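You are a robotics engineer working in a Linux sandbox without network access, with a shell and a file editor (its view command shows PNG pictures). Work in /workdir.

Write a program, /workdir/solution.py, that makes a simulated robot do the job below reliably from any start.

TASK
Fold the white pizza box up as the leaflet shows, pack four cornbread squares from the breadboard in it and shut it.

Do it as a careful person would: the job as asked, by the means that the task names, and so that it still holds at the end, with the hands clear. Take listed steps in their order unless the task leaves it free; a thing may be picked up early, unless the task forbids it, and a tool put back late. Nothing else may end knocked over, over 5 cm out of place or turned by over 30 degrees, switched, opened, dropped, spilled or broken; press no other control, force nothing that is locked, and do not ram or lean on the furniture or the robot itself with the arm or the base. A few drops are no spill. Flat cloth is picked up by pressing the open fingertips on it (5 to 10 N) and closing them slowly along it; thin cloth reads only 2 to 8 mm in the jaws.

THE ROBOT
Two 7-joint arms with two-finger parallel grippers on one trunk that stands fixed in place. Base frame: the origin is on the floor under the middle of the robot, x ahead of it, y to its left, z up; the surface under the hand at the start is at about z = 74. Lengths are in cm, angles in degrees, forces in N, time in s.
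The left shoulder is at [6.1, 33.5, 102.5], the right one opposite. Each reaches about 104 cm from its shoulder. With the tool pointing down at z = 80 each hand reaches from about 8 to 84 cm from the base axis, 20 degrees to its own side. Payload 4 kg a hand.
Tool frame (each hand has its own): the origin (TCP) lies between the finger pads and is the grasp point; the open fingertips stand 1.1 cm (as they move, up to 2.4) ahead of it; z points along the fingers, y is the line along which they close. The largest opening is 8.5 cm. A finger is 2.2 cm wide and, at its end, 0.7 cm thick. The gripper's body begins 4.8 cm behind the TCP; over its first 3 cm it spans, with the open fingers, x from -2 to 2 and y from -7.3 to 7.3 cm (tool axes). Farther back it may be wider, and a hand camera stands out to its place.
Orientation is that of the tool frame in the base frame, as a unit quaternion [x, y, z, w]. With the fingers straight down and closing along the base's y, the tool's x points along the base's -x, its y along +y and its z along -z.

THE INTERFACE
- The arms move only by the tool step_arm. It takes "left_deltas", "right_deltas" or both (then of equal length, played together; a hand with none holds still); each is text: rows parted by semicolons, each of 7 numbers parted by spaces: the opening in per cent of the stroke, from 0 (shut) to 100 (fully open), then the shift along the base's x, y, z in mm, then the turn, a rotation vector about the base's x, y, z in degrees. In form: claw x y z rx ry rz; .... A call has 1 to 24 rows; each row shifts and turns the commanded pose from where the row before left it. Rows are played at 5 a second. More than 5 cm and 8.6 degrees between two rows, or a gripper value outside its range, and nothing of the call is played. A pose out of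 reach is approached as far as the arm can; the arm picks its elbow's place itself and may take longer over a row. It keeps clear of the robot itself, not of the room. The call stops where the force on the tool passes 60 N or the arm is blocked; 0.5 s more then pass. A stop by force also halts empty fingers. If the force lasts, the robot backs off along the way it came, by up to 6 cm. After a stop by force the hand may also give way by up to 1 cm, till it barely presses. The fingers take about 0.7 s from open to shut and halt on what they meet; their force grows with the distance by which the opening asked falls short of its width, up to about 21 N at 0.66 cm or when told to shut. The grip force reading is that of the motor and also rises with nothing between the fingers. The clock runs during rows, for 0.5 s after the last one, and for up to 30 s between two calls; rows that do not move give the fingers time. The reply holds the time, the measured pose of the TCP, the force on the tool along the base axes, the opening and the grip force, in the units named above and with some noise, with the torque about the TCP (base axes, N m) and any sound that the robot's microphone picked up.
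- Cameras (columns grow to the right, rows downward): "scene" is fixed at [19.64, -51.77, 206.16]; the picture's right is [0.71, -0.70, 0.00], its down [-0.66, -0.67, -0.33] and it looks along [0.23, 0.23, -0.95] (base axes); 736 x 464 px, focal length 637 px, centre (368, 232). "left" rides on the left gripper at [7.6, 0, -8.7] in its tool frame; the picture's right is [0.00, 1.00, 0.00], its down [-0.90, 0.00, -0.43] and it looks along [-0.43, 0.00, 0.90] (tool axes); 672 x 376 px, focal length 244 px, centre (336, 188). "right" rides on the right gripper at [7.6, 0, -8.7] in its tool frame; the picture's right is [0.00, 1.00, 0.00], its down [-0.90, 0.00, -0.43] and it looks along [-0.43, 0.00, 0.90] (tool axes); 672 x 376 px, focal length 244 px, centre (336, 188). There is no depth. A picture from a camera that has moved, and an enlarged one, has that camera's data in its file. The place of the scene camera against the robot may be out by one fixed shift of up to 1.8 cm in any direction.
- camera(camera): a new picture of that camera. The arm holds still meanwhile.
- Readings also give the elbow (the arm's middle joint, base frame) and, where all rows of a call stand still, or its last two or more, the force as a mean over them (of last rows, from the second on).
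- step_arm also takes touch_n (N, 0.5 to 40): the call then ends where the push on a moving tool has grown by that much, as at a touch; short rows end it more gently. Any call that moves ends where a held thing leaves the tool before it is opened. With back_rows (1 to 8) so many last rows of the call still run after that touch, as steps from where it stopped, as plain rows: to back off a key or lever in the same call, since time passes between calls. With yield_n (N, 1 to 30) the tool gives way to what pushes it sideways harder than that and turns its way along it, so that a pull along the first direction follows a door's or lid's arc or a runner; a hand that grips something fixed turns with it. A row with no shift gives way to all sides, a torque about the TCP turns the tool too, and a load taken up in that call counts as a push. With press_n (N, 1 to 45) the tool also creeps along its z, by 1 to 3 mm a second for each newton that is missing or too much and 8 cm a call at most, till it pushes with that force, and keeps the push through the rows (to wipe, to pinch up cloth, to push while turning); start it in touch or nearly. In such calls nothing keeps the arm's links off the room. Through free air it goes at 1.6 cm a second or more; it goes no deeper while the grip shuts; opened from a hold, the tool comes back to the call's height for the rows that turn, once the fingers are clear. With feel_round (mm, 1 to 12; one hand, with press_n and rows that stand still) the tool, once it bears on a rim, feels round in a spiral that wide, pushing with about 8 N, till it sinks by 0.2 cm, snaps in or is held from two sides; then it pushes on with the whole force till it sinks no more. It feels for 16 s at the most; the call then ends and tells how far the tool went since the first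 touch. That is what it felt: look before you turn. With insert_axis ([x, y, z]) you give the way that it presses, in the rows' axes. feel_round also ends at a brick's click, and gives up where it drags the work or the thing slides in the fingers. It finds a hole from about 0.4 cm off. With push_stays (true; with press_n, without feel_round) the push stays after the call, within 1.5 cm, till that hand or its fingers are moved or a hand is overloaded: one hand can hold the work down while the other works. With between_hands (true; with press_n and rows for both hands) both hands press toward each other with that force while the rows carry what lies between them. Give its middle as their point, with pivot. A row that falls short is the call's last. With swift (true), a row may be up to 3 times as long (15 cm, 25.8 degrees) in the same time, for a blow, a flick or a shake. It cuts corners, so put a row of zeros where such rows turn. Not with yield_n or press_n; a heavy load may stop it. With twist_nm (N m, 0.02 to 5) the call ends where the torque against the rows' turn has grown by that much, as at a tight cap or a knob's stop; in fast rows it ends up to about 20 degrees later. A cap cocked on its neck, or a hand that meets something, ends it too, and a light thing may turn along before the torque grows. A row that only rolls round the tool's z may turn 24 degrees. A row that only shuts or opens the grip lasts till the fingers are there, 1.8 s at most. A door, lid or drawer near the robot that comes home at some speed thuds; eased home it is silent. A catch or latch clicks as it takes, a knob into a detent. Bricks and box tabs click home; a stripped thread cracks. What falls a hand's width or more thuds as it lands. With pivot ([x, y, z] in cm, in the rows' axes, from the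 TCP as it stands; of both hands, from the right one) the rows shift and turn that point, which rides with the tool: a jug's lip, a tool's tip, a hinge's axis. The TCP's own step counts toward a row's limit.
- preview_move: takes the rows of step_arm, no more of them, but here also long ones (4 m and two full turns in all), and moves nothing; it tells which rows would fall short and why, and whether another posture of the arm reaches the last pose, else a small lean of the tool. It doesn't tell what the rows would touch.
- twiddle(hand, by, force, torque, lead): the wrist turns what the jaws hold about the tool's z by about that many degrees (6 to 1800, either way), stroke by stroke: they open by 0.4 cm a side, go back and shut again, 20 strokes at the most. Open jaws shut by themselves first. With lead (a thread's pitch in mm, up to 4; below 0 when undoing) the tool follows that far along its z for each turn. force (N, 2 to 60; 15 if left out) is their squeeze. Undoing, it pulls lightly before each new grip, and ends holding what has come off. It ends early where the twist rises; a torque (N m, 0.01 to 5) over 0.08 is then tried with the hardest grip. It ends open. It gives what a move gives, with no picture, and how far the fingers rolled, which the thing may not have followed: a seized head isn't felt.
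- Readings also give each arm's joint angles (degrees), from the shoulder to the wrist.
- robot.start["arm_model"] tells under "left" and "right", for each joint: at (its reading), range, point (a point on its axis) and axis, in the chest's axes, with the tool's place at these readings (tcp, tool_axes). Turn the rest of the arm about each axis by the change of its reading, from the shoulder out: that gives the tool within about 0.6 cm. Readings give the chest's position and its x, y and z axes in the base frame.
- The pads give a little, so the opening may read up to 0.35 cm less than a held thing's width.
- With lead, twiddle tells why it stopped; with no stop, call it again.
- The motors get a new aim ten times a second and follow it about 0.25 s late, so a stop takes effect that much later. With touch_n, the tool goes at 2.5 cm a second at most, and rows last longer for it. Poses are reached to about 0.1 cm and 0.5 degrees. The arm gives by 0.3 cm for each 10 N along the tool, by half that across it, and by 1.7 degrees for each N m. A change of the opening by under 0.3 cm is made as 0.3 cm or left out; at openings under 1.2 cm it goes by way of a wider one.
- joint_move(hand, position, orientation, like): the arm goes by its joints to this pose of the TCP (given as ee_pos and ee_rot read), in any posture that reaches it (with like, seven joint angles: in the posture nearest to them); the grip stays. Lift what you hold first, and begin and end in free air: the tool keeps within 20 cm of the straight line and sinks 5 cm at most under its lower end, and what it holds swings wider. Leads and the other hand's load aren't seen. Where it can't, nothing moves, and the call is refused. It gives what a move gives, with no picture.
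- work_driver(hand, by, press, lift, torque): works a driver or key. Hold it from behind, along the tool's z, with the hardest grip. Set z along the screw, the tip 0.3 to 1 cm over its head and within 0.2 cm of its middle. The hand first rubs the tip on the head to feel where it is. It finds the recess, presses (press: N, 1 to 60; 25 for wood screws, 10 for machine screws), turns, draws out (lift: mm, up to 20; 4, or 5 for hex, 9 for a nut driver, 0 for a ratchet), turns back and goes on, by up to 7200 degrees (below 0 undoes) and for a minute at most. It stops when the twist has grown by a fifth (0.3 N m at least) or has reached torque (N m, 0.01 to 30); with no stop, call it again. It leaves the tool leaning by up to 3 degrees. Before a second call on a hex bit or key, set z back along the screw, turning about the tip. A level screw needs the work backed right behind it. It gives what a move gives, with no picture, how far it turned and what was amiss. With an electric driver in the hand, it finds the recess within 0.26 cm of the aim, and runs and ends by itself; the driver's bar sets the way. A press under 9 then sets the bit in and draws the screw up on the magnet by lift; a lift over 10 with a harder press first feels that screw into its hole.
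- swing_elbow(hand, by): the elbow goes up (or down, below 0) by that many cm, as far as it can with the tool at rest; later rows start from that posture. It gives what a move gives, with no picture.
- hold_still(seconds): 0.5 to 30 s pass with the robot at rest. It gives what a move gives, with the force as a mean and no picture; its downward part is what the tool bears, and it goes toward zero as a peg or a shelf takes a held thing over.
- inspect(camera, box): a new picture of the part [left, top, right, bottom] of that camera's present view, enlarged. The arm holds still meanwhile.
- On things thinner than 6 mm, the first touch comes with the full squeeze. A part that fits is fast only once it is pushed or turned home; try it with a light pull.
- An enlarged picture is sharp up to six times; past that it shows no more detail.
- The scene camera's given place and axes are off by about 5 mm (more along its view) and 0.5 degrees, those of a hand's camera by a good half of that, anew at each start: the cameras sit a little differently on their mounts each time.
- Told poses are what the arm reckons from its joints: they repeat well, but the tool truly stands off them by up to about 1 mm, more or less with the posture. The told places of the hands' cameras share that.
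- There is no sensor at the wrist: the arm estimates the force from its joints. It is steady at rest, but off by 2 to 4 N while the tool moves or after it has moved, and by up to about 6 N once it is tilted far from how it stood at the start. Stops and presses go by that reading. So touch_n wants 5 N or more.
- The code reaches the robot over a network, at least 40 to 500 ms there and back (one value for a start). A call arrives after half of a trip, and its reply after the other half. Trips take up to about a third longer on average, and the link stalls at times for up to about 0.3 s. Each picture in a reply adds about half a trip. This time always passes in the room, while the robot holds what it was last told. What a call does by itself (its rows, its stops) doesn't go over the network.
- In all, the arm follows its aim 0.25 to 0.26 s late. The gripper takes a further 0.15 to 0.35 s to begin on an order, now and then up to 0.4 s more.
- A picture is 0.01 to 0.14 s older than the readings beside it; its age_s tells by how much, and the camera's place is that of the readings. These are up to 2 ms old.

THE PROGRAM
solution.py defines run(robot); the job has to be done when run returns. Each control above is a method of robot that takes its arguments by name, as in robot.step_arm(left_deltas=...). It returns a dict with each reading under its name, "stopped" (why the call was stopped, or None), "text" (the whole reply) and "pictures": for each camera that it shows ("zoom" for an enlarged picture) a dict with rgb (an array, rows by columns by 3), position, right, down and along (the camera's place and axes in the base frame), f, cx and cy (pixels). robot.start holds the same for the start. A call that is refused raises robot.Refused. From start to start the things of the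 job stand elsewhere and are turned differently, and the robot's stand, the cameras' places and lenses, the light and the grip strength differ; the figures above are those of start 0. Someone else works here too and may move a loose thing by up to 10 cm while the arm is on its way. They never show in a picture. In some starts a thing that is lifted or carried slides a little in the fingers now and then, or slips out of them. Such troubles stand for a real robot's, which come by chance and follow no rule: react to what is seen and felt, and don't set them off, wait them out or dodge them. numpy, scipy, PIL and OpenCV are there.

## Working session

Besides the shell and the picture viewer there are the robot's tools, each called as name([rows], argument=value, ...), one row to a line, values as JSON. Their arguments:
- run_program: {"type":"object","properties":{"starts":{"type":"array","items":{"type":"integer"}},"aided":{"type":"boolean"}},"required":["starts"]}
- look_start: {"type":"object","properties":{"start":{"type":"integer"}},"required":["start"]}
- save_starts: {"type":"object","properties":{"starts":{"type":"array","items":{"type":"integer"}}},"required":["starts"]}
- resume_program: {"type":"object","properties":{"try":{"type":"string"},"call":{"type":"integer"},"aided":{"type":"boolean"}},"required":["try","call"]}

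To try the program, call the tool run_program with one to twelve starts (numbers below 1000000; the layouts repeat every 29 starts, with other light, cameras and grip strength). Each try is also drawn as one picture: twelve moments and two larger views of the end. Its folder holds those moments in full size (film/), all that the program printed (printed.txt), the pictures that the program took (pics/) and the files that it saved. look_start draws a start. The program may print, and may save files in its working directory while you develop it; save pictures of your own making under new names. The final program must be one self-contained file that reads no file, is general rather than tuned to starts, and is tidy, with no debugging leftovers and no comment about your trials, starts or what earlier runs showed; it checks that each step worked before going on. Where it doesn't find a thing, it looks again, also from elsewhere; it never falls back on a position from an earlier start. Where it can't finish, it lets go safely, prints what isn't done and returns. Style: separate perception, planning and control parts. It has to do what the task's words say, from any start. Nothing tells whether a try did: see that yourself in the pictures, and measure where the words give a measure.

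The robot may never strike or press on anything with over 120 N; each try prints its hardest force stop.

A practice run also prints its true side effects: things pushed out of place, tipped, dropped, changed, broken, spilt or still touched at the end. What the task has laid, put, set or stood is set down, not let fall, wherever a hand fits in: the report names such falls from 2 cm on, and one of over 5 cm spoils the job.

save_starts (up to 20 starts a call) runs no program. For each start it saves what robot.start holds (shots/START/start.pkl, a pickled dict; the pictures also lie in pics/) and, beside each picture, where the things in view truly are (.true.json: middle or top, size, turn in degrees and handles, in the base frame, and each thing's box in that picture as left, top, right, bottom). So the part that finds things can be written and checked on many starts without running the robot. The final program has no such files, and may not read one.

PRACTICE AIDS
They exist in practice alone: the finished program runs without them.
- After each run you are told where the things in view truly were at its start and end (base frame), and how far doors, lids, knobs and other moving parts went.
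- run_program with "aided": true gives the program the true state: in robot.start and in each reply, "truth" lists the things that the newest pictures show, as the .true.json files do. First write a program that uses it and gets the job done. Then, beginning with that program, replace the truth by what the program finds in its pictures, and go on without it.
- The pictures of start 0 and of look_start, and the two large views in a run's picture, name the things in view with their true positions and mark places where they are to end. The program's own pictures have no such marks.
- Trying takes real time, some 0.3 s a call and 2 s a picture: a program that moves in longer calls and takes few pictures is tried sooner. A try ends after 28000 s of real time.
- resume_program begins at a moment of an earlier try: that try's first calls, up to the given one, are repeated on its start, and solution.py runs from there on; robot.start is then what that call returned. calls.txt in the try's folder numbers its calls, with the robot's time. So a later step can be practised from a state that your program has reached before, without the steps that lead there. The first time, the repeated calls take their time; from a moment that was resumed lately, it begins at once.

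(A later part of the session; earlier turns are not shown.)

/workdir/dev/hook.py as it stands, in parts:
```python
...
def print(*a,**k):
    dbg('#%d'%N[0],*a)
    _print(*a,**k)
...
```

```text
truly, parts that move: white pizza box right back ear turns from 90 (shut) to 0 (open) degrees: 0 at the start, -27.9 to 141.4 on the way, 89.4 at the end; white pizza box right side turns from 90 (shut) to 0 (open) degrees: 0 at the start, 0 to 146.2 on the way, 89.4 at the end; white pizza box right lid wing turns from 90 (shut) to 0 (open) degrees: 0 at the start, 0 to 158.4 on the way, 93 at the end; white pizza box back wall turns from 90 (shut) to 0 (open) degrees: -0 at the start, -0.3 to 90.5 on the way, 87.5 at the end; white pizza box right front ear turns from 90 (shut) to 0 (open) degrees: -0 at the start, -27.9 to 141.4 on the way, 89.6 at the end; white pizza box lid turns from 90 (shut) to 0 (open) degrees: 0 at the start, -0.2 to 93.3 on the way, 93.2 at the end; white pizza box front wall turns from 90 (shut) to 0 (open) degrees: -0 at the start, -0 to 90.6 on the way, 89.4 at the end; white pizza box wall top turns from 90 (shut) to 0 (open) degrees: -0 at the start, -0 to 88.7 on the way, 87.1 at the end

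start 83: the program ran to its end; ended at 1116 s after 480 calls; force stops 0; side effects: none; picture: runs/061_start83/film.png
truly, at the start (base frame, cm): white pizza box middle [61.6, -26.9, 74.2], turned 142.0 degrees; cornbread square middle [64.2, 6.4, 76.5], turned 82.0 degrees; white pizza box inside top [61.5, -27.0, 74.3], turned 142.0 degrees; cornbread square middle [65.5, 14.3, 76.5], turned 77.0 degrees; cornbread square middle [55.1, 8.0, 76.5], turned 79.0 degrees; cornbread square middle [56.5, 15.9, 76.5], turned 83.0 degrees; white pizza box right side middle [52.8, -20.1, 74.2], turned to -0.0 degrees (shut 90.0, open 0.0); white pizza box right back ear middle [45.7, -29.3, 74.2], turned to -0.0 degrees (shut 90.0, open 0.0); napkin middle [55.7, 32.2, 75.8], its own corners [[59.8, 34.4, 74.1], [65.3, 28.4, 74.1], [57.2, 23.4, 74.1], [44.6, 41.0, 74.1]], 29% lying open; white pizza box right front ear middle [60.0, -10.8, 74.2], turned to -0.0 degrees (shut 90.0, open 0.0); breadboard middle [60.3, 11.2, 74.5], turned 80.0 degrees; white pizza box back wall middle [54.5, -36.1, 74.2], turned to -0.1 degrees (shut 90.0, open 0.0); white pizza box front wall middle [68.7, -17.7, 74.2], turned to -0.0 degrees (shut 90.0, open 0.0); white pizza box wall top middle [70.4, -15.5, 74.2], turned to -0.0 degrees (shut 90.0, open 0.0); white pizza box right lid wing middle [39.5, -39.0, 74.1], turned to 0.0 degrees (shut 90.0, open 0.0); white pizza box inner wall middle [72.1, -13.3, 74.2], turned to 0.0 degrees (shut 90.0, open 0.0)
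truly, at the end (base frame, cm): white pizza box middle [49.0, -9.3, 74.1], turned -165.0 degrees; cornbread square middle [53.4, -11.8, 75.8], turned 15.0 degrees; white pizza box inside top [49.0, -9.4, 74.3], turned -165.0 degrees; cornbread square middle [46.8, -13.5, 75.8], turned 15.0 degrees; cornbread square middle [51.7, -5.5, 75.8], turned 15.0 degrees; cornbread square middle [45.1, -7.2, 75.8], turned 15.0 degrees; napkin middle [55.7, 32.2, 75.8], its own corners [[59.8, 34.4, 74.1], [65.3, 28.4, 74.1], [57.2, 23.4, 74.1], [44.6, 41.0, 74.1]], 29% lying open; white pizza box wall top middle [46.7, -0.7, 79.1], turned to 86.5 degrees (shut 90.0, open 0.0); white pizza box front wall middle [46.6, -0.4, 76.6], turned to 89.4 degrees (shut 90.0, open 0.0); white pizza box inner wall middle [46.8, -1.1, 76.7], turned to 92.7 degrees (shut 90.0, open 0.0); breadboard middle [60.3, 11.2, 74.5], turned 80.0 degrees; green t-shirt middle [57.2, -70.9, 77.0], its own corners (two of the hem, then the upper outer ends) [[58.3, -74.1, 74.9], [59.0, -71.5, 74.1], [65.8, -65.1, 74.1], [47.2, -73.6, 74.2]], the middle of its top edge [55.5, -66.5, 74.2], 21% lying open; white pizza box right back ear middle [45.5, -19.3, 76.6], turned to 89.4 degrees (shut 90.0, open 0.0); white pizza box lid middle [49.2, -9.9, 78.9], turned to 93.5 degrees (shut 90.0, open 0.0); white pizza box right side middle [40.6, -11.5, 76.6], turned to 89.4 degrees (shut 90.0, open 0.0); white pizza box right lid wing middle [41.3, -11.7, 77.0], turned to 94.9 degrees (shut 90.0, open 0.0)
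truly, parts that move: white pizza box right side turns from 90 (shut) to 0 (open) degrees: -0 at the start, -0 to 146.7 on the way, 89.4 at the end; white pizza box right back ear turns from 90 (shut) to 0 (open) degrees: -0 at the start, -27.9 to 141.6 on the way, 89.4 at the end; white pizza box right front ear turns from 90 (shut) to 0 (open) degrees: -0 at the start, -27.9 to 141.3 on the way, 89.6 at the end; white pizza box back wall turns from 90 (shut) to 0 (open) degrees: -0.1 at the start, -0.7 to 90.5 on the way, 87.5 at the end; white pizza box front wall turns from 90 (shut) to 0 (open) degrees: -0 at the start, -0 to 90.6 on the way, 89.4 at the end; white pizza box wall top turns from 90 (shut) to 0 (open) degrees: -0 at the start, -0 to 88.1 on the way, 86.5 at the end; white pizza box right lid wing turns from 90 (shut) to 0 (open) degrees: 0 at the start, 0 to 161.2 on the way, 94.9 at the end; white pizza box inner wall turns from 90 (shut) to 0 (open) degrees: 0 at the start, 0 to 123.7 on the way, 92.7 at the end

start 84: the program ran to its end; ended at 1106 s after 478 calls; force stops 0; side effects: none; picture: runs/061_start84/film.png
truly, at the start (base frame, cm): white pizza box middle [61.4, -17.1, 74.2], turned 119.0 degrees; cornbread square middle [69.7, 7.0, 76.5], turned -9.0 degrees; white pizza box inside top [61.3, -17.2, 74.3], turned 119.0 degrees; cornbread square middle [61.7, 7.8, 76.5], turned -4.0 degrees; cornbread square middle [62.6, 17.0, 76.5], turned -7.0 degrees; cornbread square middle [70.6, 16.2, 76.5], turned -3.0 degrees; white pizza box back wall middle [51.3, -22.7, 74.2], turned to -0.1 degrees (shut 90.0, open 0.0); white pizza box right back ear middle [46.0, -13.0, 74.2], turned to -0.0 degrees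 (shut 90.0, open 0.0); white pizza box lid middle [41.5, -28.1, 74.1], turned to 0.1 degrees (shut 90.0, open 0.0); white pizza box right side middle [56.1, -7.4, 74.2], turned to -0.0 degrees (shut 90.0, open 0.0); white pizza box left back ear middle [56.7, -32.4, 74.2], turned to -0.0 degrees (shut 90.0, open 0.0); white pizza box right lid wing middle [36.4, -19.3, 74.1], turned to 0.0 degrees (shut 90.0, open 0.0); white pizza box left side middle [66.8, -26.8, 74.2], turned to -0.0 degrees (shut 90.0, open 0.0); white pizza box left lid wing middle [46.1, -37.1, 74.1], turned to 0.0 degrees (shut 90.0, open 0.0); white pizza box front wall middle [71.6, -11.5, 74.2], turned to -0.0 degrees (shut 90.0, open 0.0); white pizza box lid flap middle [32.2, -33.2, 74.2], turned to 0.0 degrees (shut 90.0, open 0.0)
truly, at the end (base frame, cm): white pizza box middle [48.3, -20.1, 74.1], turned 179.0 degrees; cornbread square middle [52.1, -23.5, 75.8], turned -1.0 degrees; white pizza box inside top [48.3, -20.3, 74.3], turned 179.0 degrees; cornbread square middle [45.2, -23.5, 75.8], turned -1.0 degrees; cornbread square middle [52.1, -16.9, 75.8], turned -1.0 degrees; cornbread square middle [45.2, -16.9, 75.8], turned -1.0 degrees; white pizza box right back ear middle [42.2, -28.9, 76.6], turned to 89.7 degrees (shut 90.0, open 0.0); white pizza box back wall middle [48.2, -29.3, 76.6], turned to 90.2 degrees (shut 90.0, open 0.0); white pizza box left back ear middle [54.1, -29.0, 76.6], turned to 89.7 degrees (shut 90.0, open 0.0); white pizza box lid middle [48.3, -20.6, 78.9], turned to 90.8 degrees (shut 90.0, open 0.0); white pizza box right lid wing middle [40.2, -20.2, 77.0], turned to 93.9 degrees (shut 90.0, open 0.0); white pizza box right side middle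 [39.6, -20.0, 76.6], turned to 89.3 degrees (shut 90.0, open 0.0); napkin middle [65.7, 32.2, 75.8], its own corners [[69.8, 34.4, 74.1], [75.3, 28.4, 74.1], [67.2, 23.3, 74.1], [54.6, 41.0, 74.1]], 29% lying open; breadboard middle [66.2, 12.0, 74.5], turned -6.0 degrees; white pizza box wall top middle [48.4, -11.3, 79.1], turned to 80.4 degrees (shut 90.0, open 0.0); white pizza box front wall middle [48.4, -10.9, 76.6], turned to 89.5 degrees (shut 90.0, open 0.0)
truly, parts that move: white pizza box back wall turns from 90 (shut) to 0 (open) degrees: -0.1 at the start, -0.8 to 90.5 on the way, 90.2 at the end; white pizza box right back ear turns from 90 (shut) to 0 (open) degrees: -0 at the start, -27.9 to 142.4 on the way, 89.7 at the end; white pizza box lid turns from 90 (shut) to 0 (open) degrees: 0.1 at the start, -0.3 to 90.8 on the way, 90.8 at the end; white pizza box right side turns from 90 (shut) to 0 (open) degrees: -0 at the start, -0 to 146.5 on the way, 89.3 at the end; white pizza box left back ear turns from 90 (shut) to 0 (open) degrees: -0 at the start, -19.2 to 142 on the way, 89.7 at the end; white pizza box right lid wing turns from 90 (shut) to 0 (open) degrees: 0 at the start, 0 to 159 on the way, 93.9 at the end; white pizza box left side turns from 90 (shut) to 0 (open) degrees: -0 at the start, -0 to 143.1 on the way, 89.3 at the end; white pizza box left lid wing turns from 90 (shut) to 0 (open) degrees: 0 at the start, 0 to 159.2 on the way, 93.9 at the end
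Trying again, because the square is no longer where it was.

start 85: the program ran to its end; ended at 1130 s after 514 calls; force stops 0; side effects: none; picture: runs/061_start85/film.png
truly, at the start (base frame, cm): white pizza box middle [66.6, -25.9, 74.2], turned -179.0 degrees; cornbread square middle [66.2, 2.7, 76.5], turned -77.0 degrees; white pizza box inside top [66.6, -26.0, 74.3], turned -179.0 degrees; cornbread square middle [72.9, 12.9, 76.5], turned -75.0 degrees; cornbread square middle [75.1, 5.2, 76.5], turned -71.0 degrees; cornbread square middle [64.1, 10.4, 76.5], turned -72.0 degrees; white pizza box right front ear middle [55.4, -14.2, 74.2], turned to -0.0 degrees (shut 90.0, open 0.0); white pizza box right side middle [55.5, -26.0, 74.2], turned to -0.0 degrees (shut 90.0, open 0.0); napkin middle [65.7, 27.2, 75.8], its own corners [[69.8, 29.4, 74.1], [75.3, 23.4, 74.1], [67.2, 18.3, 74.1], [54.6, 36.0, 74.1]], 29% lying open; white pizza box front wall middle [66.5, -14.2, 74.2], turned to -0.0 degrees (shut 90.0, open 0.0); white pizza box wall top middle [66.4, -11.4, 74.2], turned to -0.0 degrees (shut 90.0, open 0.0); white pizza box inner wall middle [66.4, -8.7, 74.2], turned to 0.0 degrees (shut 90.0, open 0.0); white pizza box right back ear middle [55.6, -37.6, 74.2], turned to -0.0 degrees (shut 90.0, open 0.0); breadboard middle [69.6, 7.8, 74.5], turned -74.0 degrees; white pizza box back wall middle [66.7, -37.5, 74.2], turned to -0.1 degrees (shut 90.0, open 0.0); white pizza box left front ear middle [77.6, -14.0, 74.2], turned to -0.0 degrees (shut 90.0, open 0.0)
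truly, at the end (base frame, cm): white pizza box middle [48.5, -20.1, 74.1], turned 180.0 degrees; cornbread square middle [51.9, -23.3, 75.8], turned 180.0 degrees; white pizza box inside top [48.5, -20.2, 74.3], turned 180.0 degrees; cornbread square middle [45.0, -23.3, 75.8], turned 180.0 degrees; cornbread square middle [52.0, -16.8, 75.8], turned 179.0 degrees; cornbread square middle [45.1, -16.8, 75.8], turned 180.0 degrees; white pizza box right back ear middle [42.6, -28.9, 76.6], turned to 89.4 degrees (shut 90.0, open 0.0); white pizza box back wall middle [48.5, -29.3, 76.6], turned to 87.5 degrees (shut 90.0, open 0.0); white pizza box left back ear middle [54.4, -28.9, 76.6], turned to 89.5 degrees (shut 90.0, open 0.0); napkin middle [65.7, 27.2, 75.8], its own corners [[69.8, 29.4, 74.1], [75.3, 23.4, 74.1], [67.2, 18.3, 74.1], [54.6, 36.0, 74.1]], 29% lying open; white pizza box lid middle [48.5, -20.8, 78.9], turned to 93.2 degrees (shut 90.0, open 0.0); white pizza box right lid wing middle [40.4, -20.4, 77.0], turned to 92.8 degrees (shut 90.0, open 0.0); white pizza box right side middle [39.8, -20.0, 76.6], turned to 89.3 degrees (shut 90.0, open 0.0); white pizza box wall top middle [48.5, -11.2, 79.1], turned to 84.8 degrees (shut 90.0, open 0.0); white pizza box left lid wing middle [56.6, -20.5, 77.0], turned to 93.1 degrees (shut 90.0, open 0.0); white pizza box front wall middle [48.5, -10.9, 76.6], turned to 89.4 degrees (shut 90.0, open 0.0)
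truly, parts that move: white pizza box right front ear turns from 90 (shut) to 0 (open) degrees: -0 at the start, -19.5 to 141.4 on the way, 89.6 at the end; white pizza box right side turns from 90 (shut) to 0 (open) degrees: -0 at the start, -0 to 143.1 on the way, 89.3 at the end; white pizza box front wall turns from 90 (shut) to 0 (open) degrees: -0 at the start, -0 to 90.6 on the way, 89.4 at the end; white pizza box wall top turns from 90 (shut) to 0 (open) degrees: -0 at the start, -0 to 86.5 on the way, 84.8 at the end; white pizza box inner wall turns from 90 (shut) to 0 (open) degrees: 0 at the start, 0 to 123.5 on the way, 94.3 at the end; white pizza box right back ear turns from 90 (shut) to 0 (open) degrees: -0 at the start, -19.4 to 142.3 on the way, 89.4 at the end; white pizza box back wall turns from 90 (shut) to 0 (open) degrees: -0.1 at the start, -1 to 90.5 on the way, 87.5 at the end; white pizza box left front ear turns from 90 (shut) to 0 (open) degrees: -0 at the start, -18.5 to 142.2 on the way, 89.6 at the end
Trying again, because the square slipped out.

start 86: the program ran to its end; ended at 1090 s after 492 calls; force stops 0; side effects: none; picture: runs/061_start86/film.png
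truly, at the start (base frame, cm): white pizza box middle [61.2, -29.1, 74.2], turned 34.0 degrees; cornbread square middle [75.9, 6.1, 76.5], turned -93.0 degrees; white pizza box inside top [61.1, -29.0, 74.3], turned 34.0 degrees; cornbread square middle [85.1, 5.3, 76.5], turned -96.0 degrees; cornbread square middle [75.2, -1.8, 76.5], turned -98.0 degrees; cornbread square middle [84.3, -2.7, 76.5], turned -92.0 degrees; white pizza box left side middle [52.0, -35.3, 74.2], turned to -0.0 degrees (shut 90.0, open 0.0); white pizza box left back ear middle [45.5, -25.7, 74.2], turned to -0.0 degrees (shut 90.0, open 0.0); white pizza box back wall middle [54.7, -19.5, 74.2], turned to -0.1 degrees (shut 90.0, open 0.0); white pizza box left front ear middle [58.5, -45.1, 74.2], turned to -0.0 degrees (shut 90.0, open 0.0); white pizza box front wall middle [67.7, -38.8, 74.2], turned to -0.0 degrees (shut 90.0, open 0.0); white pizza box wall top middle [69.2, -41.1, 74.2], turned to -0.0 degrees (shut 90.0, open 0.0); white pizza box right side middle [70.4, -22.9, 74.2], turned to -0.0 degrees (shut 90.0, open 0.0); white pizza box lid flap middle [42.6, -1.4, 74.2], turned to 0.0 degrees (shut 90.0, open 0.0); white pizza box inner wall middle [70.8, -43.4, 74.2], turned to 0.0 degrees (shut 90.0, open 0.0); white pizza box left lid wing middle [39.9, -15.6, 74.1], turned to 0.0 degrees (shut 90.0, open 0.0)
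truly, at the end (base frame, cm): white pizza box middle [48.7, -20.2, 74.1], turned -180.0 degrees; cornbread square middle [51.8, -23.7, 75.8], turned -180.0 degrees; white pizza box inside top [48.7, -20.3, 74.3], turned -180.0 degrees; cornbread square middle [44.6, -23.7, 75.8], turned -179.0 degrees; cornbread square middle [51.5, -17.1, 75.8], turned -179.0 degrees; cornbread square middle [44.9, -17.2, 75.8], turned -179.0 degrees; white pizza box right back ear middle [42.8, -29.0, 76.6], turned to 89.4 degrees (shut 90.0, open 0.0); white pizza box back wall middle [48.7, -29.4, 76.6], turned to 87.5 degrees (shut 90.0, open 0.0); white pizza box left back ear middle [54.7, -29.0, 76.6], turned to 89.5 degrees (shut 90.0, open 0.0); napkin middle [65.7, 22.2, 75.8], its own corners [[69.8, 24.4, 74.1], [75.3, 18.4, 74.1], [67.2, 13.4, 74.1], [54.6, 31.0, 74.1]], 29% lying open; white pizza box lid middle [48.7, -20.9, 79.0], turned to 93.1 degrees (shut 90.0, open 0.0); white pizza box right lid wing middle [40.6, -20.6, 77.0], turned to 92.8 degrees (shut 90.0, open 0.0); white pizza box right side middle [40.0, -20.2, 76.6], turned to 89.3 degrees (shut 90.0, open 0.0); white pizza box wall top middle [48.7, -11.3, 79.1], turned to 84.1 degrees (shut 90.0, open 0.0); white pizza box left lid wing middle [56.8, -20.5, 77.1], turned to 93.6 degrees (shut 90.0, open 0.0); white pizza box front wall middle [48.7, -11.0, 76.6], turned to 89.4 degrees (shut 90.0, open 0.0)
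truly, parts that move: white pizza box left side turns from 90 (shut) to 0 (open) degrees: -0 at the start, -0 to 144.1 on the way, 89.3 at the end; white pizza box left back ear turns from 90 (shut) to 0 (open) degrees: -0 at the start, -22.1 to 142 on the way, 89.5 at the end; white pizza box back wall turns from 90 (shut) to 0 (open) degrees: -0.1 at the start, -0.7 to 90.5 on the way, 87.5 at the end; white pizza box left front ear turns from 90 (shut) to 0 (open) degrees: -0 at the start, -22.1 to 142.1 on the way, 89.6 at the end; white pizza box front wall turns from 90 (shut) to 0 (open) degrees: -0 at the start, -0 to 90.6 on the way, 89.4 at the end; white pizza box wall top turns from 90 (shut) to 0 (open) degrees: -0 at the start, -0 to 85.7 on the way, 84.1 at the end; white pizza box right side turns from 90 (shut) to 0 (open) degrees: -0 at the start, -0 to 145.9 on the way, 89.3 at the end; white pizza box lid flap turns from 90 (shut) to 0 (open) degrees: 0 at the start, 0 to 106.2 on the way, 86.6 at the end

start 87: the program ran to its end; ended at 1237 s after 528 calls; force stops 0; side effects: none; picture: runs/061_start87/film.png
truly, at the start (base frame, cm): white pizza box middle [63.1, -27.6, 74.2], turned 161.0 degrees; cornbread square middle [50.7, 4.8, 76.5], turned 98.0 degrees; white pizza box inside top [63.1, -27.7, 74.3], turned 161.0 degrees; cornbread square middle [60.5, -2.5, 76.5], turned 97.0 degrees; cornbread square middle [51.3, -3.2, 76.5], turned 94.0 degrees; cornbread square middle [59.9, 5.5, 76.5], turned 92.0 degrees; white pizza box right back ear middle [48.9, -35.0, 74.2], turned to -0.0 degrees (shut 90.0, open 0.0); white pizza box back wall middle [59.4, -38.6, 74.2], turned to -0.1 degrees (shut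 90.0, open 0.0); white pizza box right lid wing middle [46.2, -46.2, 74.1], turned to 0.0 degrees (shut 90.0, open 0.0); white pizza box right side middle [52.6, -24.0, 74.2], turned to -0.0 degrees (shut 90.0, open 0.0); white pizza box lid middle [55.9, -49.1, 74.1], turned to 0.1 degrees (shut 90.0, open 0.0); breadboard middle [55.6, 1.1, 74.5], turned 95.0 degrees; napkin middle [55.7, 22.2, 75.8], its own corners [[59.8, 24.4, 74.1], [65.3, 18.4, 74.1], [57.2, 13.3, 74.1], [44.6, 31.0, 74.1]], 29% lying open; white pizza box left back ear middle [70.0, -42.1, 74.2], turned to -0.0 degrees (shut 90.0, open 0.0); white pizza box left lid wing middle [65.4, -52.7, 74.1], turned to 0.0 degrees (shut 90.0, open 0.0); white pizza box left side middle [73.7, -31.1, 74.2], turned to -0.0 degrees (shut 90.0, open 0.0)
truly, at the end (base frame, cm): white pizza box middle [43.6, -20.3, 74.1], turned -176.0 degrees; cornbread square middle [47.3, -23.6, 75.8], turned 5.0 degrees; white pizza box inside top [43.6, -20.5, 74.3], turned -176.0 degrees; cornbread square middle [40.7, -24.0, 75.8], turned 5.0 degrees; cornbread square middle [47.0, -16.9, 75.8], turned 4.0 degrees; cornbread square middle [40.2, -17.6, 75.8], turned 4.0 degrees; napkin middle [55.7, 22.2, 75.8], its own corners [[59.8, 24.4, 74.1], [65.3, 18.4, 74.1], [57.2, 13.3, 74.1], [44.6, 31.0, 74.1]], 29% lying open; white pizza box right back ear middle [38.3, -29.6, 76.6], turned to 89.4 degrees (shut 90.0, open 0.0); white pizza box back wall middle [44.3, -29.6, 76.6], turned to 87.5 degrees (shut 90.0, open 0.0); white pizza box left back ear middle [50.2, -28.7, 76.6], turned to 89.4 degrees (shut 90.0, open 0.0); white pizza box lid middle [43.6, -21.0, 79.0], turned to 93.0 degrees (shut 90.0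, open 0.0); white pizza box right lid wing middle [35.6, -21.3, 77.1], turned to 94.2 degrees (shut 90.0, open 0.0); white pizza box right side middle [34.9, -21.0, 76.6], turned to 89.3 degrees (shut 90.0, open 0.0); breadboard middle [55.6, 1.1, 74.5], turned 95.0 degrees; white pizza box wall top middle [42.9, -11.5, 79.2], turned to 72.8 degrees (shut 90.0, open 0.0); white pizza box left lid wing middle [51.6, -20.1, 77.1], turned to 94.3 degrees (shut 90.0, open 0.0)
truly, parts that move: white pizza box right back ear turns from 90 (shut) to 0 (open) degrees: -0 at the start, -23.6 to 141.8 on the way, 89.4 at the end; white pizza box back wall turns from 90 (shut) to 0 (open) degrees: -0.1 at the start, -0.5 to 90.5 on the way, 87.5 at the end; white pizza box right lid wing turns from 90 (shut) to 0 (open) degrees: 0 at the start, 0 to 159.6 on the way, 94.2 at the end; white pizza box right side turns from 90 (shut) to 0 (open) degrees: -0 at the start, -0 to 144.6 on the way, 89.3 at the end; white pizza box lid turns from 90 (shut) to 0 (open) degrees: 0.1 at the start, -0.3 to 93 on the way, 93 at the end; white pizza box left back ear turns from 90 (shut) to 0 (open) degrees: -0 at the start, -19.4 to 142.2 on the way, 89.4 at the end; white pizza box left lid wing turns from 90 (shut) to 0 (open) degrees: 0 at the start, 0 to 159.9 on the way, 94.3 at the end; white pizza box left side turns from 90 (shut) to 0 (open) degrees: -0 at the start, -0 to 143.1 on the way, 89.3 at the end

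start 88: the program ran to its end; ended at 1155 s after 482 calls; force stops 0; side effects: none; picture: runs/061_start88/film.png
truly, at the start (base frame, cm): white pizza box middle [60.8, -18.2, 74.1], turned 166.0 degrees; cornbread square middle [68.2, 7.7, 76.5], turned 90.0 degrees; white pizza box inside top [60.7, -18.4, 74.3], turned 166.0 degrees; cornbread square middle [59.3, 15.9, 76.5], turned 91.0 degrees; cornbread square middle [59.0, 7.9, 76.5], turned 87.0 degrees; cornbread square middle [68.4, 15.7, 76.5], turned 85.0 degrees; white pizza box right back ear middle [47.2, -26.8, 74.1], turned to 0.0 degrees (shut 90.0, open 0.0); white pizza box right side middle [50.0, -15.5, 74.1], turned to 0.0 degrees (shut 90.0, open 0.0); white pizza box back wall middle [57.9, -29.5, 74.1], turned to -0.0 degrees (shut 90.0, open 0.0); white pizza box right lid wing middle [45.4, -38.1, 74.1], turned to 0.0 degrees (shut 90.0, open 0.0); white pizza box right front ear middle [52.9, -4.2, 74.1], turned to -0.0 degrees (shut 90.0, open 0.0); white pizza box lid middle [55.2, -40.3, 74.1], turned to 0.0 degrees (shut 90.0, open 0.0); white pizza box front wall middle [63.6, -7.0, 74.1], turned to -0.0 degrees (shut 90.0, open 0.0); white pizza box left back ear middle [68.7, -32.2, 74.1], turned to 0.0 degrees (shut 90.0, open 0.0); white pizza box left side middle [71.6, -20.9, 74.1], turned to 0.0 degrees (shut 90.0, open 0.0); white pizza box wall top middle [64.3, -4.3, 74.1], turned to -0.0 degrees (shut 90.0, open 0.0)
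truly, at the end (base frame, cm): white pizza box middle [47.2, -10.3, 74.1], turned -165.0 degrees; cornbread square middle [51.3, -12.6, 75.8], turned 15.0 degrees; white pizza box inside top [47.3, -10.5, 74.3], turned -165.0 degrees; cornbread square middle [44.7, -14.3, 75.8], turned 15.0 degrees; cornbread square middle [49.5, -6.4, 75.8], turned 15.0 degrees; cornbread square middle [43.0, -8.1, 75.8], turned 15.0 degrees; white pizza box wall top middle [45.0, -1.8, 79.1], turned to 83.3 degrees (shut 90.0, open 0.0); white pizza box front wall middle [44.9, -1.4, 76.6], turned to 89.4 degrees (shut 90.0, open 0.0); white pizza box inner wall middle [45.0, -2.1, 76.7], turned to 95.8 degrees (shut 90.0, open 0.0); napkin middle [60.7, 32.2, 75.8], its own corners [[64.8, 34.4, 74.1], [70.3, 28.4, 74.1], [62.2, 23.4, 74.1], [49.6, 41.0, 74.1]], 29% lying open; breadboard middle [63.7, 11.8, 74.5], turned 88.0 degrees; white pizza box right back ear middle [43.8, -20.4, 76.6], turned to 89.4 degrees (shut 90.0, open 0.0); green t-shirt middle [62.2, -70.9, 77.0], its own corners (two of the hem, then the upper outer ends) [[63.3, -74.1, 74.9], [64.0, -71.5, 74.1], [70.8, -65.1, 74.1], [52.2, -73.6, 74.2]], the middle of its top edge [60.5, -66.5, 74.2], 21% lying open; white pizza box lid middle [47.4, -11.0, 78.9], turned to 93.2 degrees (shut 90.0, open 0.0); white pizza box back wall middle [49.6, -19.3, 76.6], turned to 87.5 degrees (shut 90.0, open 0.0); white pizza box right lid wing middle [39.5, -12.8, 77.0], turned to 93.9 degrees (shut 90.0, open 0.0)
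truly, parts that move: white pizza box right back ear turns from 90 (shut) to 0 (open) degrees: 0 at the start, -20.4 to 142.6 on the way, 89.4 at the end; white pizza box right side turns from 90 (shut) to 0 (open) degrees: 0 at the start, 0 to 143.5 on the way, 89.4 at the end; white pizza box back wall turns from 90 (shut) to 0 (open) degrees: -0 at the start, -0.7 to 90.5 on the way, 87.5 at the end; white pizza box right lid wing turns from 90 (shut) to 0 (open) degrees: 0 at the start, 0 to 159.7 on the way, 93.9 at the end; white pizza box right front ear turns from 90 (shut) to 0 (open) degrees: -0 at the start, -20.5 to 141.7 on the way, 89.6 at the end; white pizza box lid turns from 90 (shut) to 0 (open) degrees: 0 at the start, -0.3 to 93.2 on the way, 93.2 at the end; white pizza box front wall turns from 90 (shut) to 0 (open) degrees: -0 at the start, -0 to 90.6 on the way, 89.4 at the end; white pizza box left back ear turns from 90 (shut) to 0 (open) degrees: 0 at the start, -19.4 to 141.8 on the way, 89.5 at the end

start 89: the program ran to its end; ended at 1142 s after 493 calls; force stops 0; side effects: none; picture: runs/061_start89/film.png
truly, at the start (base frame, cm): white pizza box middle [59.9, -22.7, 74.2], turned -166.0 degrees; cornbread square middle [53.6, 2.6, 76.5], turned -60.0 degrees; white pizza box inside top [59.9, -22.8, 74.3], turned -166.0 degrees; cornbread square middle [49.3, 9.3, 76.5], turned -55.0 degrees; cornbread square middle [57.0, 14.3, 76.5], turned -58.0 degrees; cornbread square middle [61.3, 7.6, 76.5], turned -54.0 degrees; napkin middle [55.7, 32.2, 75.8], its own corners [[59.8, 34.4, 74.1], [65.3, 28.4, 74.1], [57.2, 23.4, 74.1], [44.6, 41.0, 74.1]], 29% lying open; breadboard middle [55.3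, 8.5, 74.5], turned -57.0 degrees; white pizza box right side middle [49.1, -25.3, 74.2], turned to -0.0 degrees (shut 90.0, open 0.0); white pizza box right front ear middle [46.3, -13.9, 74.2], turned to -0.0 degrees (shut 90.0, open 0.0); white pizza box right back ear middle [51.9, -36.6, 74.2], turned to -0.0 degrees (shut 90.0, open 0.0); white pizza box front wall middle [57.1, -11.4, 74.2], turned to -0.0 degrees (shut 90.0, open 0.0); white pizza box back wall middle [62.7, -33.9, 74.2], turned to -0.1 degrees (shut 90.0, open 0.0); white pizza box wall top middle [56.4, -8.7, 74.2], turned to -0.0 degrees (shut 90.0, open 0.0); white pizza box inner wall middle [55.8, -6.0, 74.2], turned to 0.0 degrees (shut 90.0, open 0.0); white pizza box left side middle [70.7, -20.0, 74.2], turned to -0.0 degrees (shut 90.0, open 0.0)
truly, at the end (base frame, cm): white pizza box middle [40.7, -10.1, 74.1], turned -161.0 degrees; cornbread square middle [45.1, -12.0, 75.8], turned -161.0 degrees; white pizza box inside top [40.8, -10.2, 74.3], turned -161.0 degrees; cornbread square middle [38.8, -14.4, 75.8], turned -161.0 degrees; cornbread square middle [43.1, -6.0, 75.8], turned -161.0 degrees; cornbread square middle [36.7, -8.2, 75.8], turned -161.0 degrees; white pizza box wall top middle [37.9, -1.7, 79.1], turned to 84.4 degrees (shut 90.0, open 0.0); napkin middle [55.7, 32.2, 75.8], its own corners [[59.8, 34.4, 74.1], [65.3, 28.4, 74.1], [57.2, 23.4, 74.1], [44.6, 41.0, 74.1]], 29% lying open; white pizza box front wall middle [37.8, -1.4, 76.6], turned to 89.4 degrees (shut 90.0, open 0.0); white pizza box inner wall middle [38.0, -2.0, 76.7], turned to 94.7 degrees (shut 90.0, open 0.0); white pizza box lid flap middle [38.2, -2.5, 76.8], turned to 86.4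 degrees (shut 90.0, open 0.0); breadboard middle [55.3, 8.5, 74.5], turned -57.0 degrees; white pizza box right front ear middle [32.4, -3.5, 76.6], turned to 89.6 degrees (shut 90.0, open 0.0); green t-shirt middle [57.2, -70.9, 77.0], its own corners (two of the hem, then the upper outer ends) [[58.3, -74.1, 74.9], [59.0, -71.5, 74.1], [65.8, -65.1, 74.1], [47.2, -73.6, 74.2]], the middle of its top edge [55.5, -66.5, 74.2], 21% lying open; white pizza box right back ear middle [38.0, -20.3, 76.6], turned to 89.4 degrees (shut 90.0, open 0.0); white pizza box lid middle [41.0, -10.7, 78.9], turned to 93.3 degrees (shut 90.0, open 0.0)
truly, parts that move: white pizza box right side turns from 90 (shut) to 0 (open) degrees: -0 at the start, -0 to 145.3 on the way, 89.4 at the end; white pizza box right front ear turns from 90 (shut) to 0 (open) degrees: -0 at the start, -25.4 to 141.8 on the way, 89.6 at the end; white pizza box right back ear turns from 90 (shut) to 0 (open) degrees: -0 at the start, -25.3 to 142.8 on the way, 89.4 at the end; white pizza box front wall turns from 90 (shut) to 0 (open) degrees: -0 at the start, -0.1 to 90.6 on the way, 89.4 at the end; white pizza box back wall turns from 90 (shut) to 0 (open) degrees: -0.1 at the start, -0.2 to 90.5 on the way, 87.5 at the end; white pizza box wall top turns from 90 (shut) to 0 (open) degrees: -0 at the start, -0 to 86.1 on the way, 84.4 at the end; white pizza box inner wall turns from 90 (shut) to 0 (open) degrees: 0 at the start, 0 to 123.5 on the way, 94.7 at the end; white pizza box left side turns from 90 (shut) to 0 (open) degrees: -0 at the start, -0 to 143.8 on the way, 89.4 at the end

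start 90: the program ran to its end; ended at 1115 s after 491 calls; force stops 0; side effects: none; picture: runs/061_start90/film.png
truly, at the start (base frame, cm): white pizza box middle [61.1, -10.9, 74.2], turned 79.0 degrees; cornbread square middle [78.0, 23.6, 76.5], turned -100.0 degrees; white pizza box inside top [61.0, -10.8, 74.3], turned 79.0 degrees; cornbread square middle [76.2, 15.8, 76.5], turned -105.0 degrees; cornbread square middle [85.2, 13.8, 76.5], turned -99.0 degrees; cornbread square middle [87.0, 21.7, 76.5], turned -103.0 degrees; napkin middle [65.7, 37.2, 75.8], its own corners [[69.8, 39.4, 74.1], [75.3, 33.4, 74.1], [67.2, 28.4, 74.1], [54.6, 46.0, 74.1]], 29% lying open; white pizza box left back ear middle [47.6, -19.5, 74.2], turned to -0.0 degrees (shut 90.0, open 0.0); white pizza box left lid wing middle [36.5, -16.2, 74.1], turned to 0.0 degrees (shut 90.0, open 0.0); white pizza box back wall middle [49.7, -8.6, 74.2], turned to -0.1 degrees (shut 90.0, open 0.0); white pizza box lid middle [38.9, -6.4, 74.1], turned to 0.1 degrees (shut 90.0, open 0.0); white pizza box left side middle [58.9, -21.8, 74.2], turned to -0.0 degrees (shut 90.0, open 0.0); white pizza box lid flap middle [28.4, -4.2, 74.2], turned to 0.0 degrees (shut 90.0, open 0.0); white pizza box right lid wing middle [40.5, 3.6, 74.1], turned to 0.0 degrees (shut 90.0, open 0.0); white pizza box right back ear middle [52.0, 2.3, 74.2], turned to -0.0 degrees (shut 90.0, open 0.0); breadboard middle [81.6, 18.7, 74.5], turned -102.0 degrees
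truly, at the end (base frame, cm): white pizza box middle [46.8, -22.2, 74.1], turned 180.0 degrees; cornbread square middle [50.1, -25.5, 75.8], turned -180.0 degrees; white pizza box inside top [46.8, -22.3, 74.3], turned 180.0 degrees; cornbread square middle [43.3, -25.6, 75.8], turned 180.0 degrees; cornbread square middle [50.1, -19.0, 75.8], turned 180.0 degrees; cornbread square middle [43.2, -19.0, 75.8], turned 180.0 degrees; white pizza box right back ear middle [40.9, -31.0, 76.6], turned to 89.4 degrees (shut 90.0, open 0.0); white pizza box back wall middle [46.8, -31.4, 76.6], turned to 87.5 degrees (shut 90.0, open 0.0); white pizza box left back ear middle [52.7, -31.0, 76.6], turned to 89.5 degrees (shut 90.0, open 0.0); white pizza box lid middle [46.8, -22.9, 78.9], turned to 93.3 degrees (shut 90.0, open 0.0); white pizza box right lid wing middle [38.7, -22.6, 77.0], turned to 92.7 degrees (shut 90.0, open 0.0); white pizza box right side middle [38.2, -22.2, 76.6], turned to 89.4 degrees (shut 90.0, open 0.0); napkin middle [65.7, 37.2, 75.8], its own corners [[69.8, 39.4, 74.1], [75.3, 33.4, 74.1], [67.2, 28.4, 74.1], [54.6, 46.0, 74.1]], 29% lying open; white pizza box left side middle [55.5, -22.2, 76.6], turned to 89.4 degrees (shut 90.0, open 0.0); green t-shirt middle [67.2, -65.9, 77.0], its own corners (two of the hem, then the upper outer ends) [[68.3, -69.1, 74.9], [69.0, -66.5, 74.1], [75.8, -60.1, 74.1], [57.2, -68.6, 74.2]], the middle of its top edge [65.5, -61.5, 74.2], 21% lying open; white pizza box wall top middle [46.8, -13.3, 79.1], turned to 84.4 degrees (shut 90.0, open 0.0)
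truly, parts that move: white pizza box left back ear turns from 90 (shut) to 0 (open) degrees: -0 at the start, -22.6 to 142.4 on the way, 89.5 at the end; white pizza box left lid wing turns from 90 (shut) to 0 (open) degrees: 0 at the start, 0 to 158.1 on the way, 93 at the end; white pizza box back wall turns from 90 (shut) to 0 (open) degrees: -0.1 at the start, -0.9 to 90.5 on the way, 87.5 at the end; white pizza box lid turns from 90 (shut) to 0 (open) degrees: 0.1 at the start, -0.2 to 93.3 on the way, 93.3 at the end; white pizza box left side turns from 90 (shut) to 0 (open) degrees: -0 at the start, -0 to 144.3 on the way, 89.4 at the end; white pizza box lid flap turns from 90 (shut) to 0 (open) degrees: 0 at the start, 0 to 110.2 on the way, 86.4 at the end; white pizza box right lid wing turns from 90 (shut) to 0 (open) degrees: 0 at the start, 0 to 157.8 on the way, 92.7 at the end; white pizza box right back ear turns from 90 (shut) to 0 (open) degrees: -0 at the start, -26.3 to 142.6 on the way, 89.4 at the end
Trying again, because the square is no longer where it was.

start 91: the program ran to its end; ended at 1066 s after 489 calls; force stops 0; side effects: none; picture: runs/061_start91/film.png
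truly, at the start (base frame, cm): white pizza box middle [52.9, -38.7, 74.2], turned 95.0 degrees; cornbread square middle [69.1, 1.4, 76.5], turned 92.0 degrees; white pizza box inside top [52.8, -38.7, 74.3], turned 95.0 degrees; cornbread square middle [59.9, 0.6, 76.5], turned 98.0 degrees; cornbread square middle [69.8, -6.5, 76.5], turned 97.0 degrees; cornbread square middle [60.6, -7.3, 76.5], turned 94.0 degrees; white pizza box right back ear middle [40.5, -28.6, 74.2], turned to -0.0 degrees (shut 90.0, open 0.0); white pizza box back wall middle [41.3, -39.6, 74.2], turned to -0.1 degrees (shut 90.0, open 0.0); white pizza box right side middle [52.0, -27.6, 74.2], turned to -0.0 degrees (shut 90.0, open 0.0); white pizza box right lid wing middle [29.1, -30.5, 74.1], turned to 0.0 degrees (shut 90.0, open 0.0); white pizza box lid middle [30.3, -40.5, 74.1], turned to 0.1 degrees (shut 90.0, open 0.0); white pizza box left back ear middle [42.3, -50.7, 74.2], turned to -0.0 degrees (shut 90.0, open 0.0); white pizza box left side middle [53.8, -49.8, 74.2], turned to -0.0 degrees (shut 90.0, open 0.0); white pizza box right front ear middle [63.7, -26.7, 74.2], turned to -0.0 degrees (shut 90.0, open 0.0); white pizza box left lid wing middle [30.8, -50.6, 74.1], turned to 0.0 degrees (shut 90.0, open 0.0); white pizza box front wall middle [64.5, -37.8, 74.2], turned to -0.0 degrees (shut 90.0, open 0.0)
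truly, at the end (base frame, cm): white pizza box middle [45.4, -18.9, 74.1], turned -175.0 degrees; cornbread square middle [49.2, -21.7, 75.8], turned 5.0 degrees; white pizza box inside top [45.4, -19.0, 74.3], turned -175.0 degrees; cornbread square middle [42.4, -22.1, 75.8], turned 5.0 degrees; cornbread square middle [48.7, -15.0, 75.8], turned 4.0 degrees; cornbread square middle [41.9, -15.6, 75.8], turned 4.0 degrees; napkin middle [55.7, 22.2, 75.8], its own corners [[59.8, 24.4, 74.1], [65.3, 18.4, 74.1], [57.2, 13.4, 74.1], [44.6, 31.0, 74.1]], 29% lying open; white pizza box right back ear middle [40.3, -28.2, 76.6], turned to 89.4 degrees (shut 90.0, open 0.0); white pizza box back wall middle [46.2, -28.1, 76.6], turned to 87.5 degrees (shut 90.0, open 0.0); white pizza box left back ear middle [52.1, -27.2, 76.6], turned to 89.6 degrees (shut 90.0, open 0.0); white pizza box lid middle [45.5, -19.6, 78.9], turned to 93.4 degrees (shut 90.0, open 0.0); white pizza box right lid wing middle [37.4, -20.0, 77.0], turned to 93.5 degrees (shut 90.0, open 0.0); white pizza box right side middle [36.7, -19.6, 76.6], turned to 89.4 degrees (shut 90.0, open 0.0); white pizza box wall top middle [44.6, -10.0, 79.1], turned to 85.2 degrees (shut 90.0, open 0.0); white pizza box front wall middle [44.6, -9.7, 76.6], turned to 89.4 degrees (shut 90.0, open 0.0); white pizza box inner wall middle [44.7, -10.4, 76.7], turned to 93.9 degrees (shut 90.0, open 0.0)
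truly, parts that move: white pizza box right back ear turns from 90 (shut) to 0 (open) degrees: -0 at the start, -25.6 to 142.3 on the way, 89.4 at the end; white pizza box back wall turns from 90 (shut) to 0 (open) degrees: -0.1 at the start, -0.5 to 90.5 on the way, 87.5 at the end; white pizza box right side turns from 90 (shut) to 0 (open) degrees: -0 at the start, -0 to 145.4 on the way, 89.4 at the end; white pizza box right lid wing turns from 90 (shut) to 0 (open) degrees: 0 at the start, 0 to 159.3 on the way, 93.5 at the end; white pizza box lid turns from 90 (shut) to 0 (open) degrees: 0.1 at the start, -0.2 to 93.4 on the way, 93.4 at the end; white pizza box left back ear turns from 90 (shut) to 0 (open) degrees: -0 at the start, -23.3 to 142.2 on the way, 89.6 at the end; white pizza box left side turns from 90 (shut) to 0 (open) degrees: -0 at the start, -0 to 144.6 on the way, 89.4 at the end; white pizza box right front ear turns from 90 (shut) to 0 (open) degrees: -0 at the start, -25.6 to 141.8 on the way, 89.6 at the end
```

```bash
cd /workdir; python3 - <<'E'
from PIL import Image
ims=[Image.open(f'runs/061_start{r}/film.png').convert('RGB').crop((0,600,1280,1000)) for r in (87,84,82)]
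o=Image.new('RGB',(1280,1200))
for i,m in enumerate(ims): o.paste(m,(0,400*i))
o.save('work/a.png')
E
for s in 80 82 84 87; do echo $s; awk '{print $4}' runs/061_start$s/calls.txt | sort | uniq -c | tr '\n' ' '; echo; done
```

```text
80
     79 camera      23 hold_still      12 joint_move     355 step_arm 
82
    132 camera      24 hold_still      16 joint_move     453 step_arm 
84
     84 camera      23 hold_still      13 joint_move     358 step_arm 
87
     92 camera      24 hold_still       9 joint_move     403 step_arm 
```

View /workdir/work/a.png

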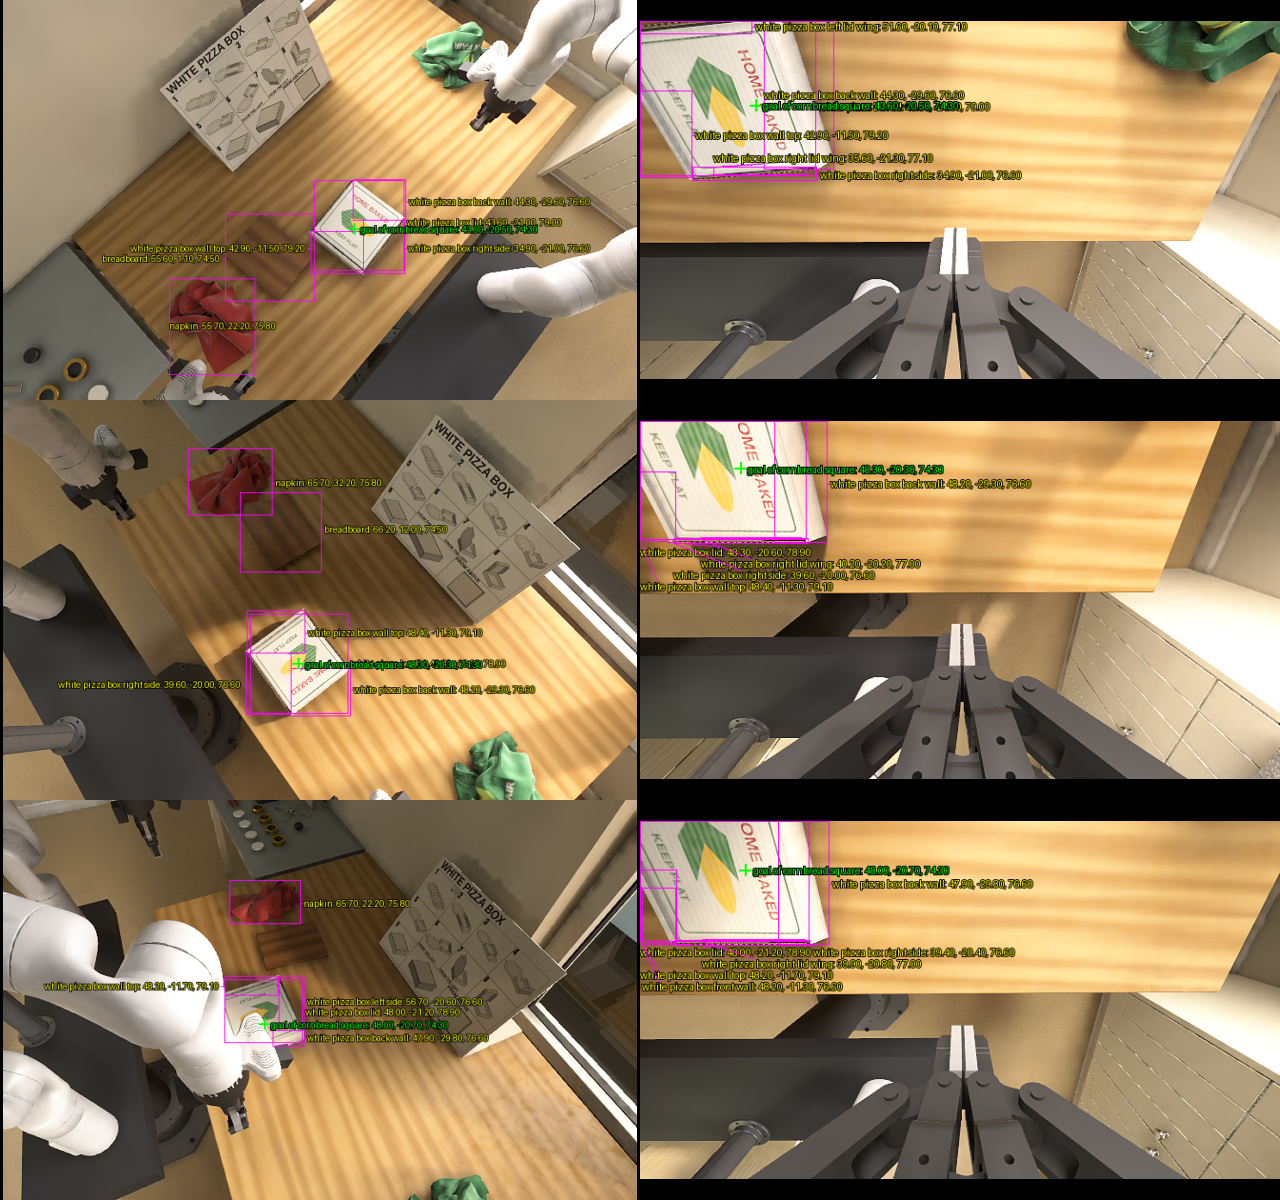

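```bash
cd /workdir && python3 - <<'E'
import re,glob
for f in sorted(glob.glob('runs/0[56][5670]_*/log.txt')):
    L=open(f).read().split('\n'); seq=[]
    for l in L:
        m=re.match(r'#(\d+) t=\d+ (\S+)',l); w=re.search(r' wt=(\d+)',l)
        if m and w:
            v=int(w[1]); who=m[2].split('/')[0]
            if v>55 and (not seq or abs(seq[-1][1]-v)>=2): seq.append((who[:11],v))
    k=[i for i,s in enumerate(seq) if s[0].startswith('press_tabs')]
    if k: print(f.split('/')[1],' '.join('%s:%d'%s if not s[0].startswith('press_tabs') else 'P%d'%s[1] for s in seq[k[0]:]))
E
```

```text
(no output)
```

```bash
cd /workdir && for s in 82 87; do awk '{printf "%s",substr($4,1,1)}' runs/061_start$s/calls.txt | fold -w 100; echo; echo; done; awk '{printf "%s",substr($4,1,1)}' runs/061_start80/calls.txt | fold -w 100
```

```text
ssscscscsjcscscsssccsssssscsssssssshssssscscssccsssssssscscsssccsssssscssssssssshssssscscsscscsscscs
sccssssssscscsscscsjscscsssccsssssscssshssssscscsjscscsscscssccssssssscscsscscsscscsjssccsssssscssss
shsssssssshssssssscscsjscscsjscscssccsssssscssssshsssssssshssssjssscscsscscsscscssccsssssscsssssshss
ssshshsssssssssssssssssssshssssjscscsjscscsjsccssssssscscsssccsssssscsssssssshssssscscsjscscsssccsss
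ssscssssssssshssssscscsscscsjssccsssssscsssssssshssssscscsscscsjssccsssssscsssshssssssscscsjscscsscs
cscssshshsscssssscscscssshshssscssssscscscssshshsscssssscscscssshshsscssssscsscscsjscscssssccssssssc
sssssssssssssshssscscsjss

sssscscscscscscsssccsssssscsssssssshssssscscssccssssssscscsssccsssssscssssssssshssssjscscssccsssssss
scscsssccsssssscssssshssssssshssssssscscsjssccsssssscssssshssssssshssssssscscsjssccsssssscsssssshsss
sshshssssssssssssssssssshssssjscscsjsccssssssscscsssccsssssscssssssssssssssssshssssjscscsjssccssssss
csssssssshssssscscsssccsssssscssssssssshssssscscsssccsssssscsssssssshssssscscsssccsssssscsssshssssss
scscsscscscssshshsscssssscscscssshshssscssssscscscssshshsscssssscscscssshshsscssssscsscscssssccsssss
scsssssssssssssshssjscscsjss

ssscscscscscscsssccsssssscsssssssshssssscscsjsccsssssssscscsssccsssssscssssssssshssssscscsjssccsssss
scssssshssssssshssssssscscssccsssssscssssshssssssshssssjssscscsjsccsssssscsssssshssssshshsssssssssss
sssssssssshssssjscscsjssccsssssscsssssssshssssscscsjssccsssssscssssssssshssssscscsjssccsssssscssssss
sshssssscscsjssccsssssscsssshssssssscscsjscscscssshshssscssssscscscssshshssscssssscscscssshshssscsss
sscscscssshshssscssssscsscscsjsssccsssssscsssssssssssssssshssscscsjss
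```

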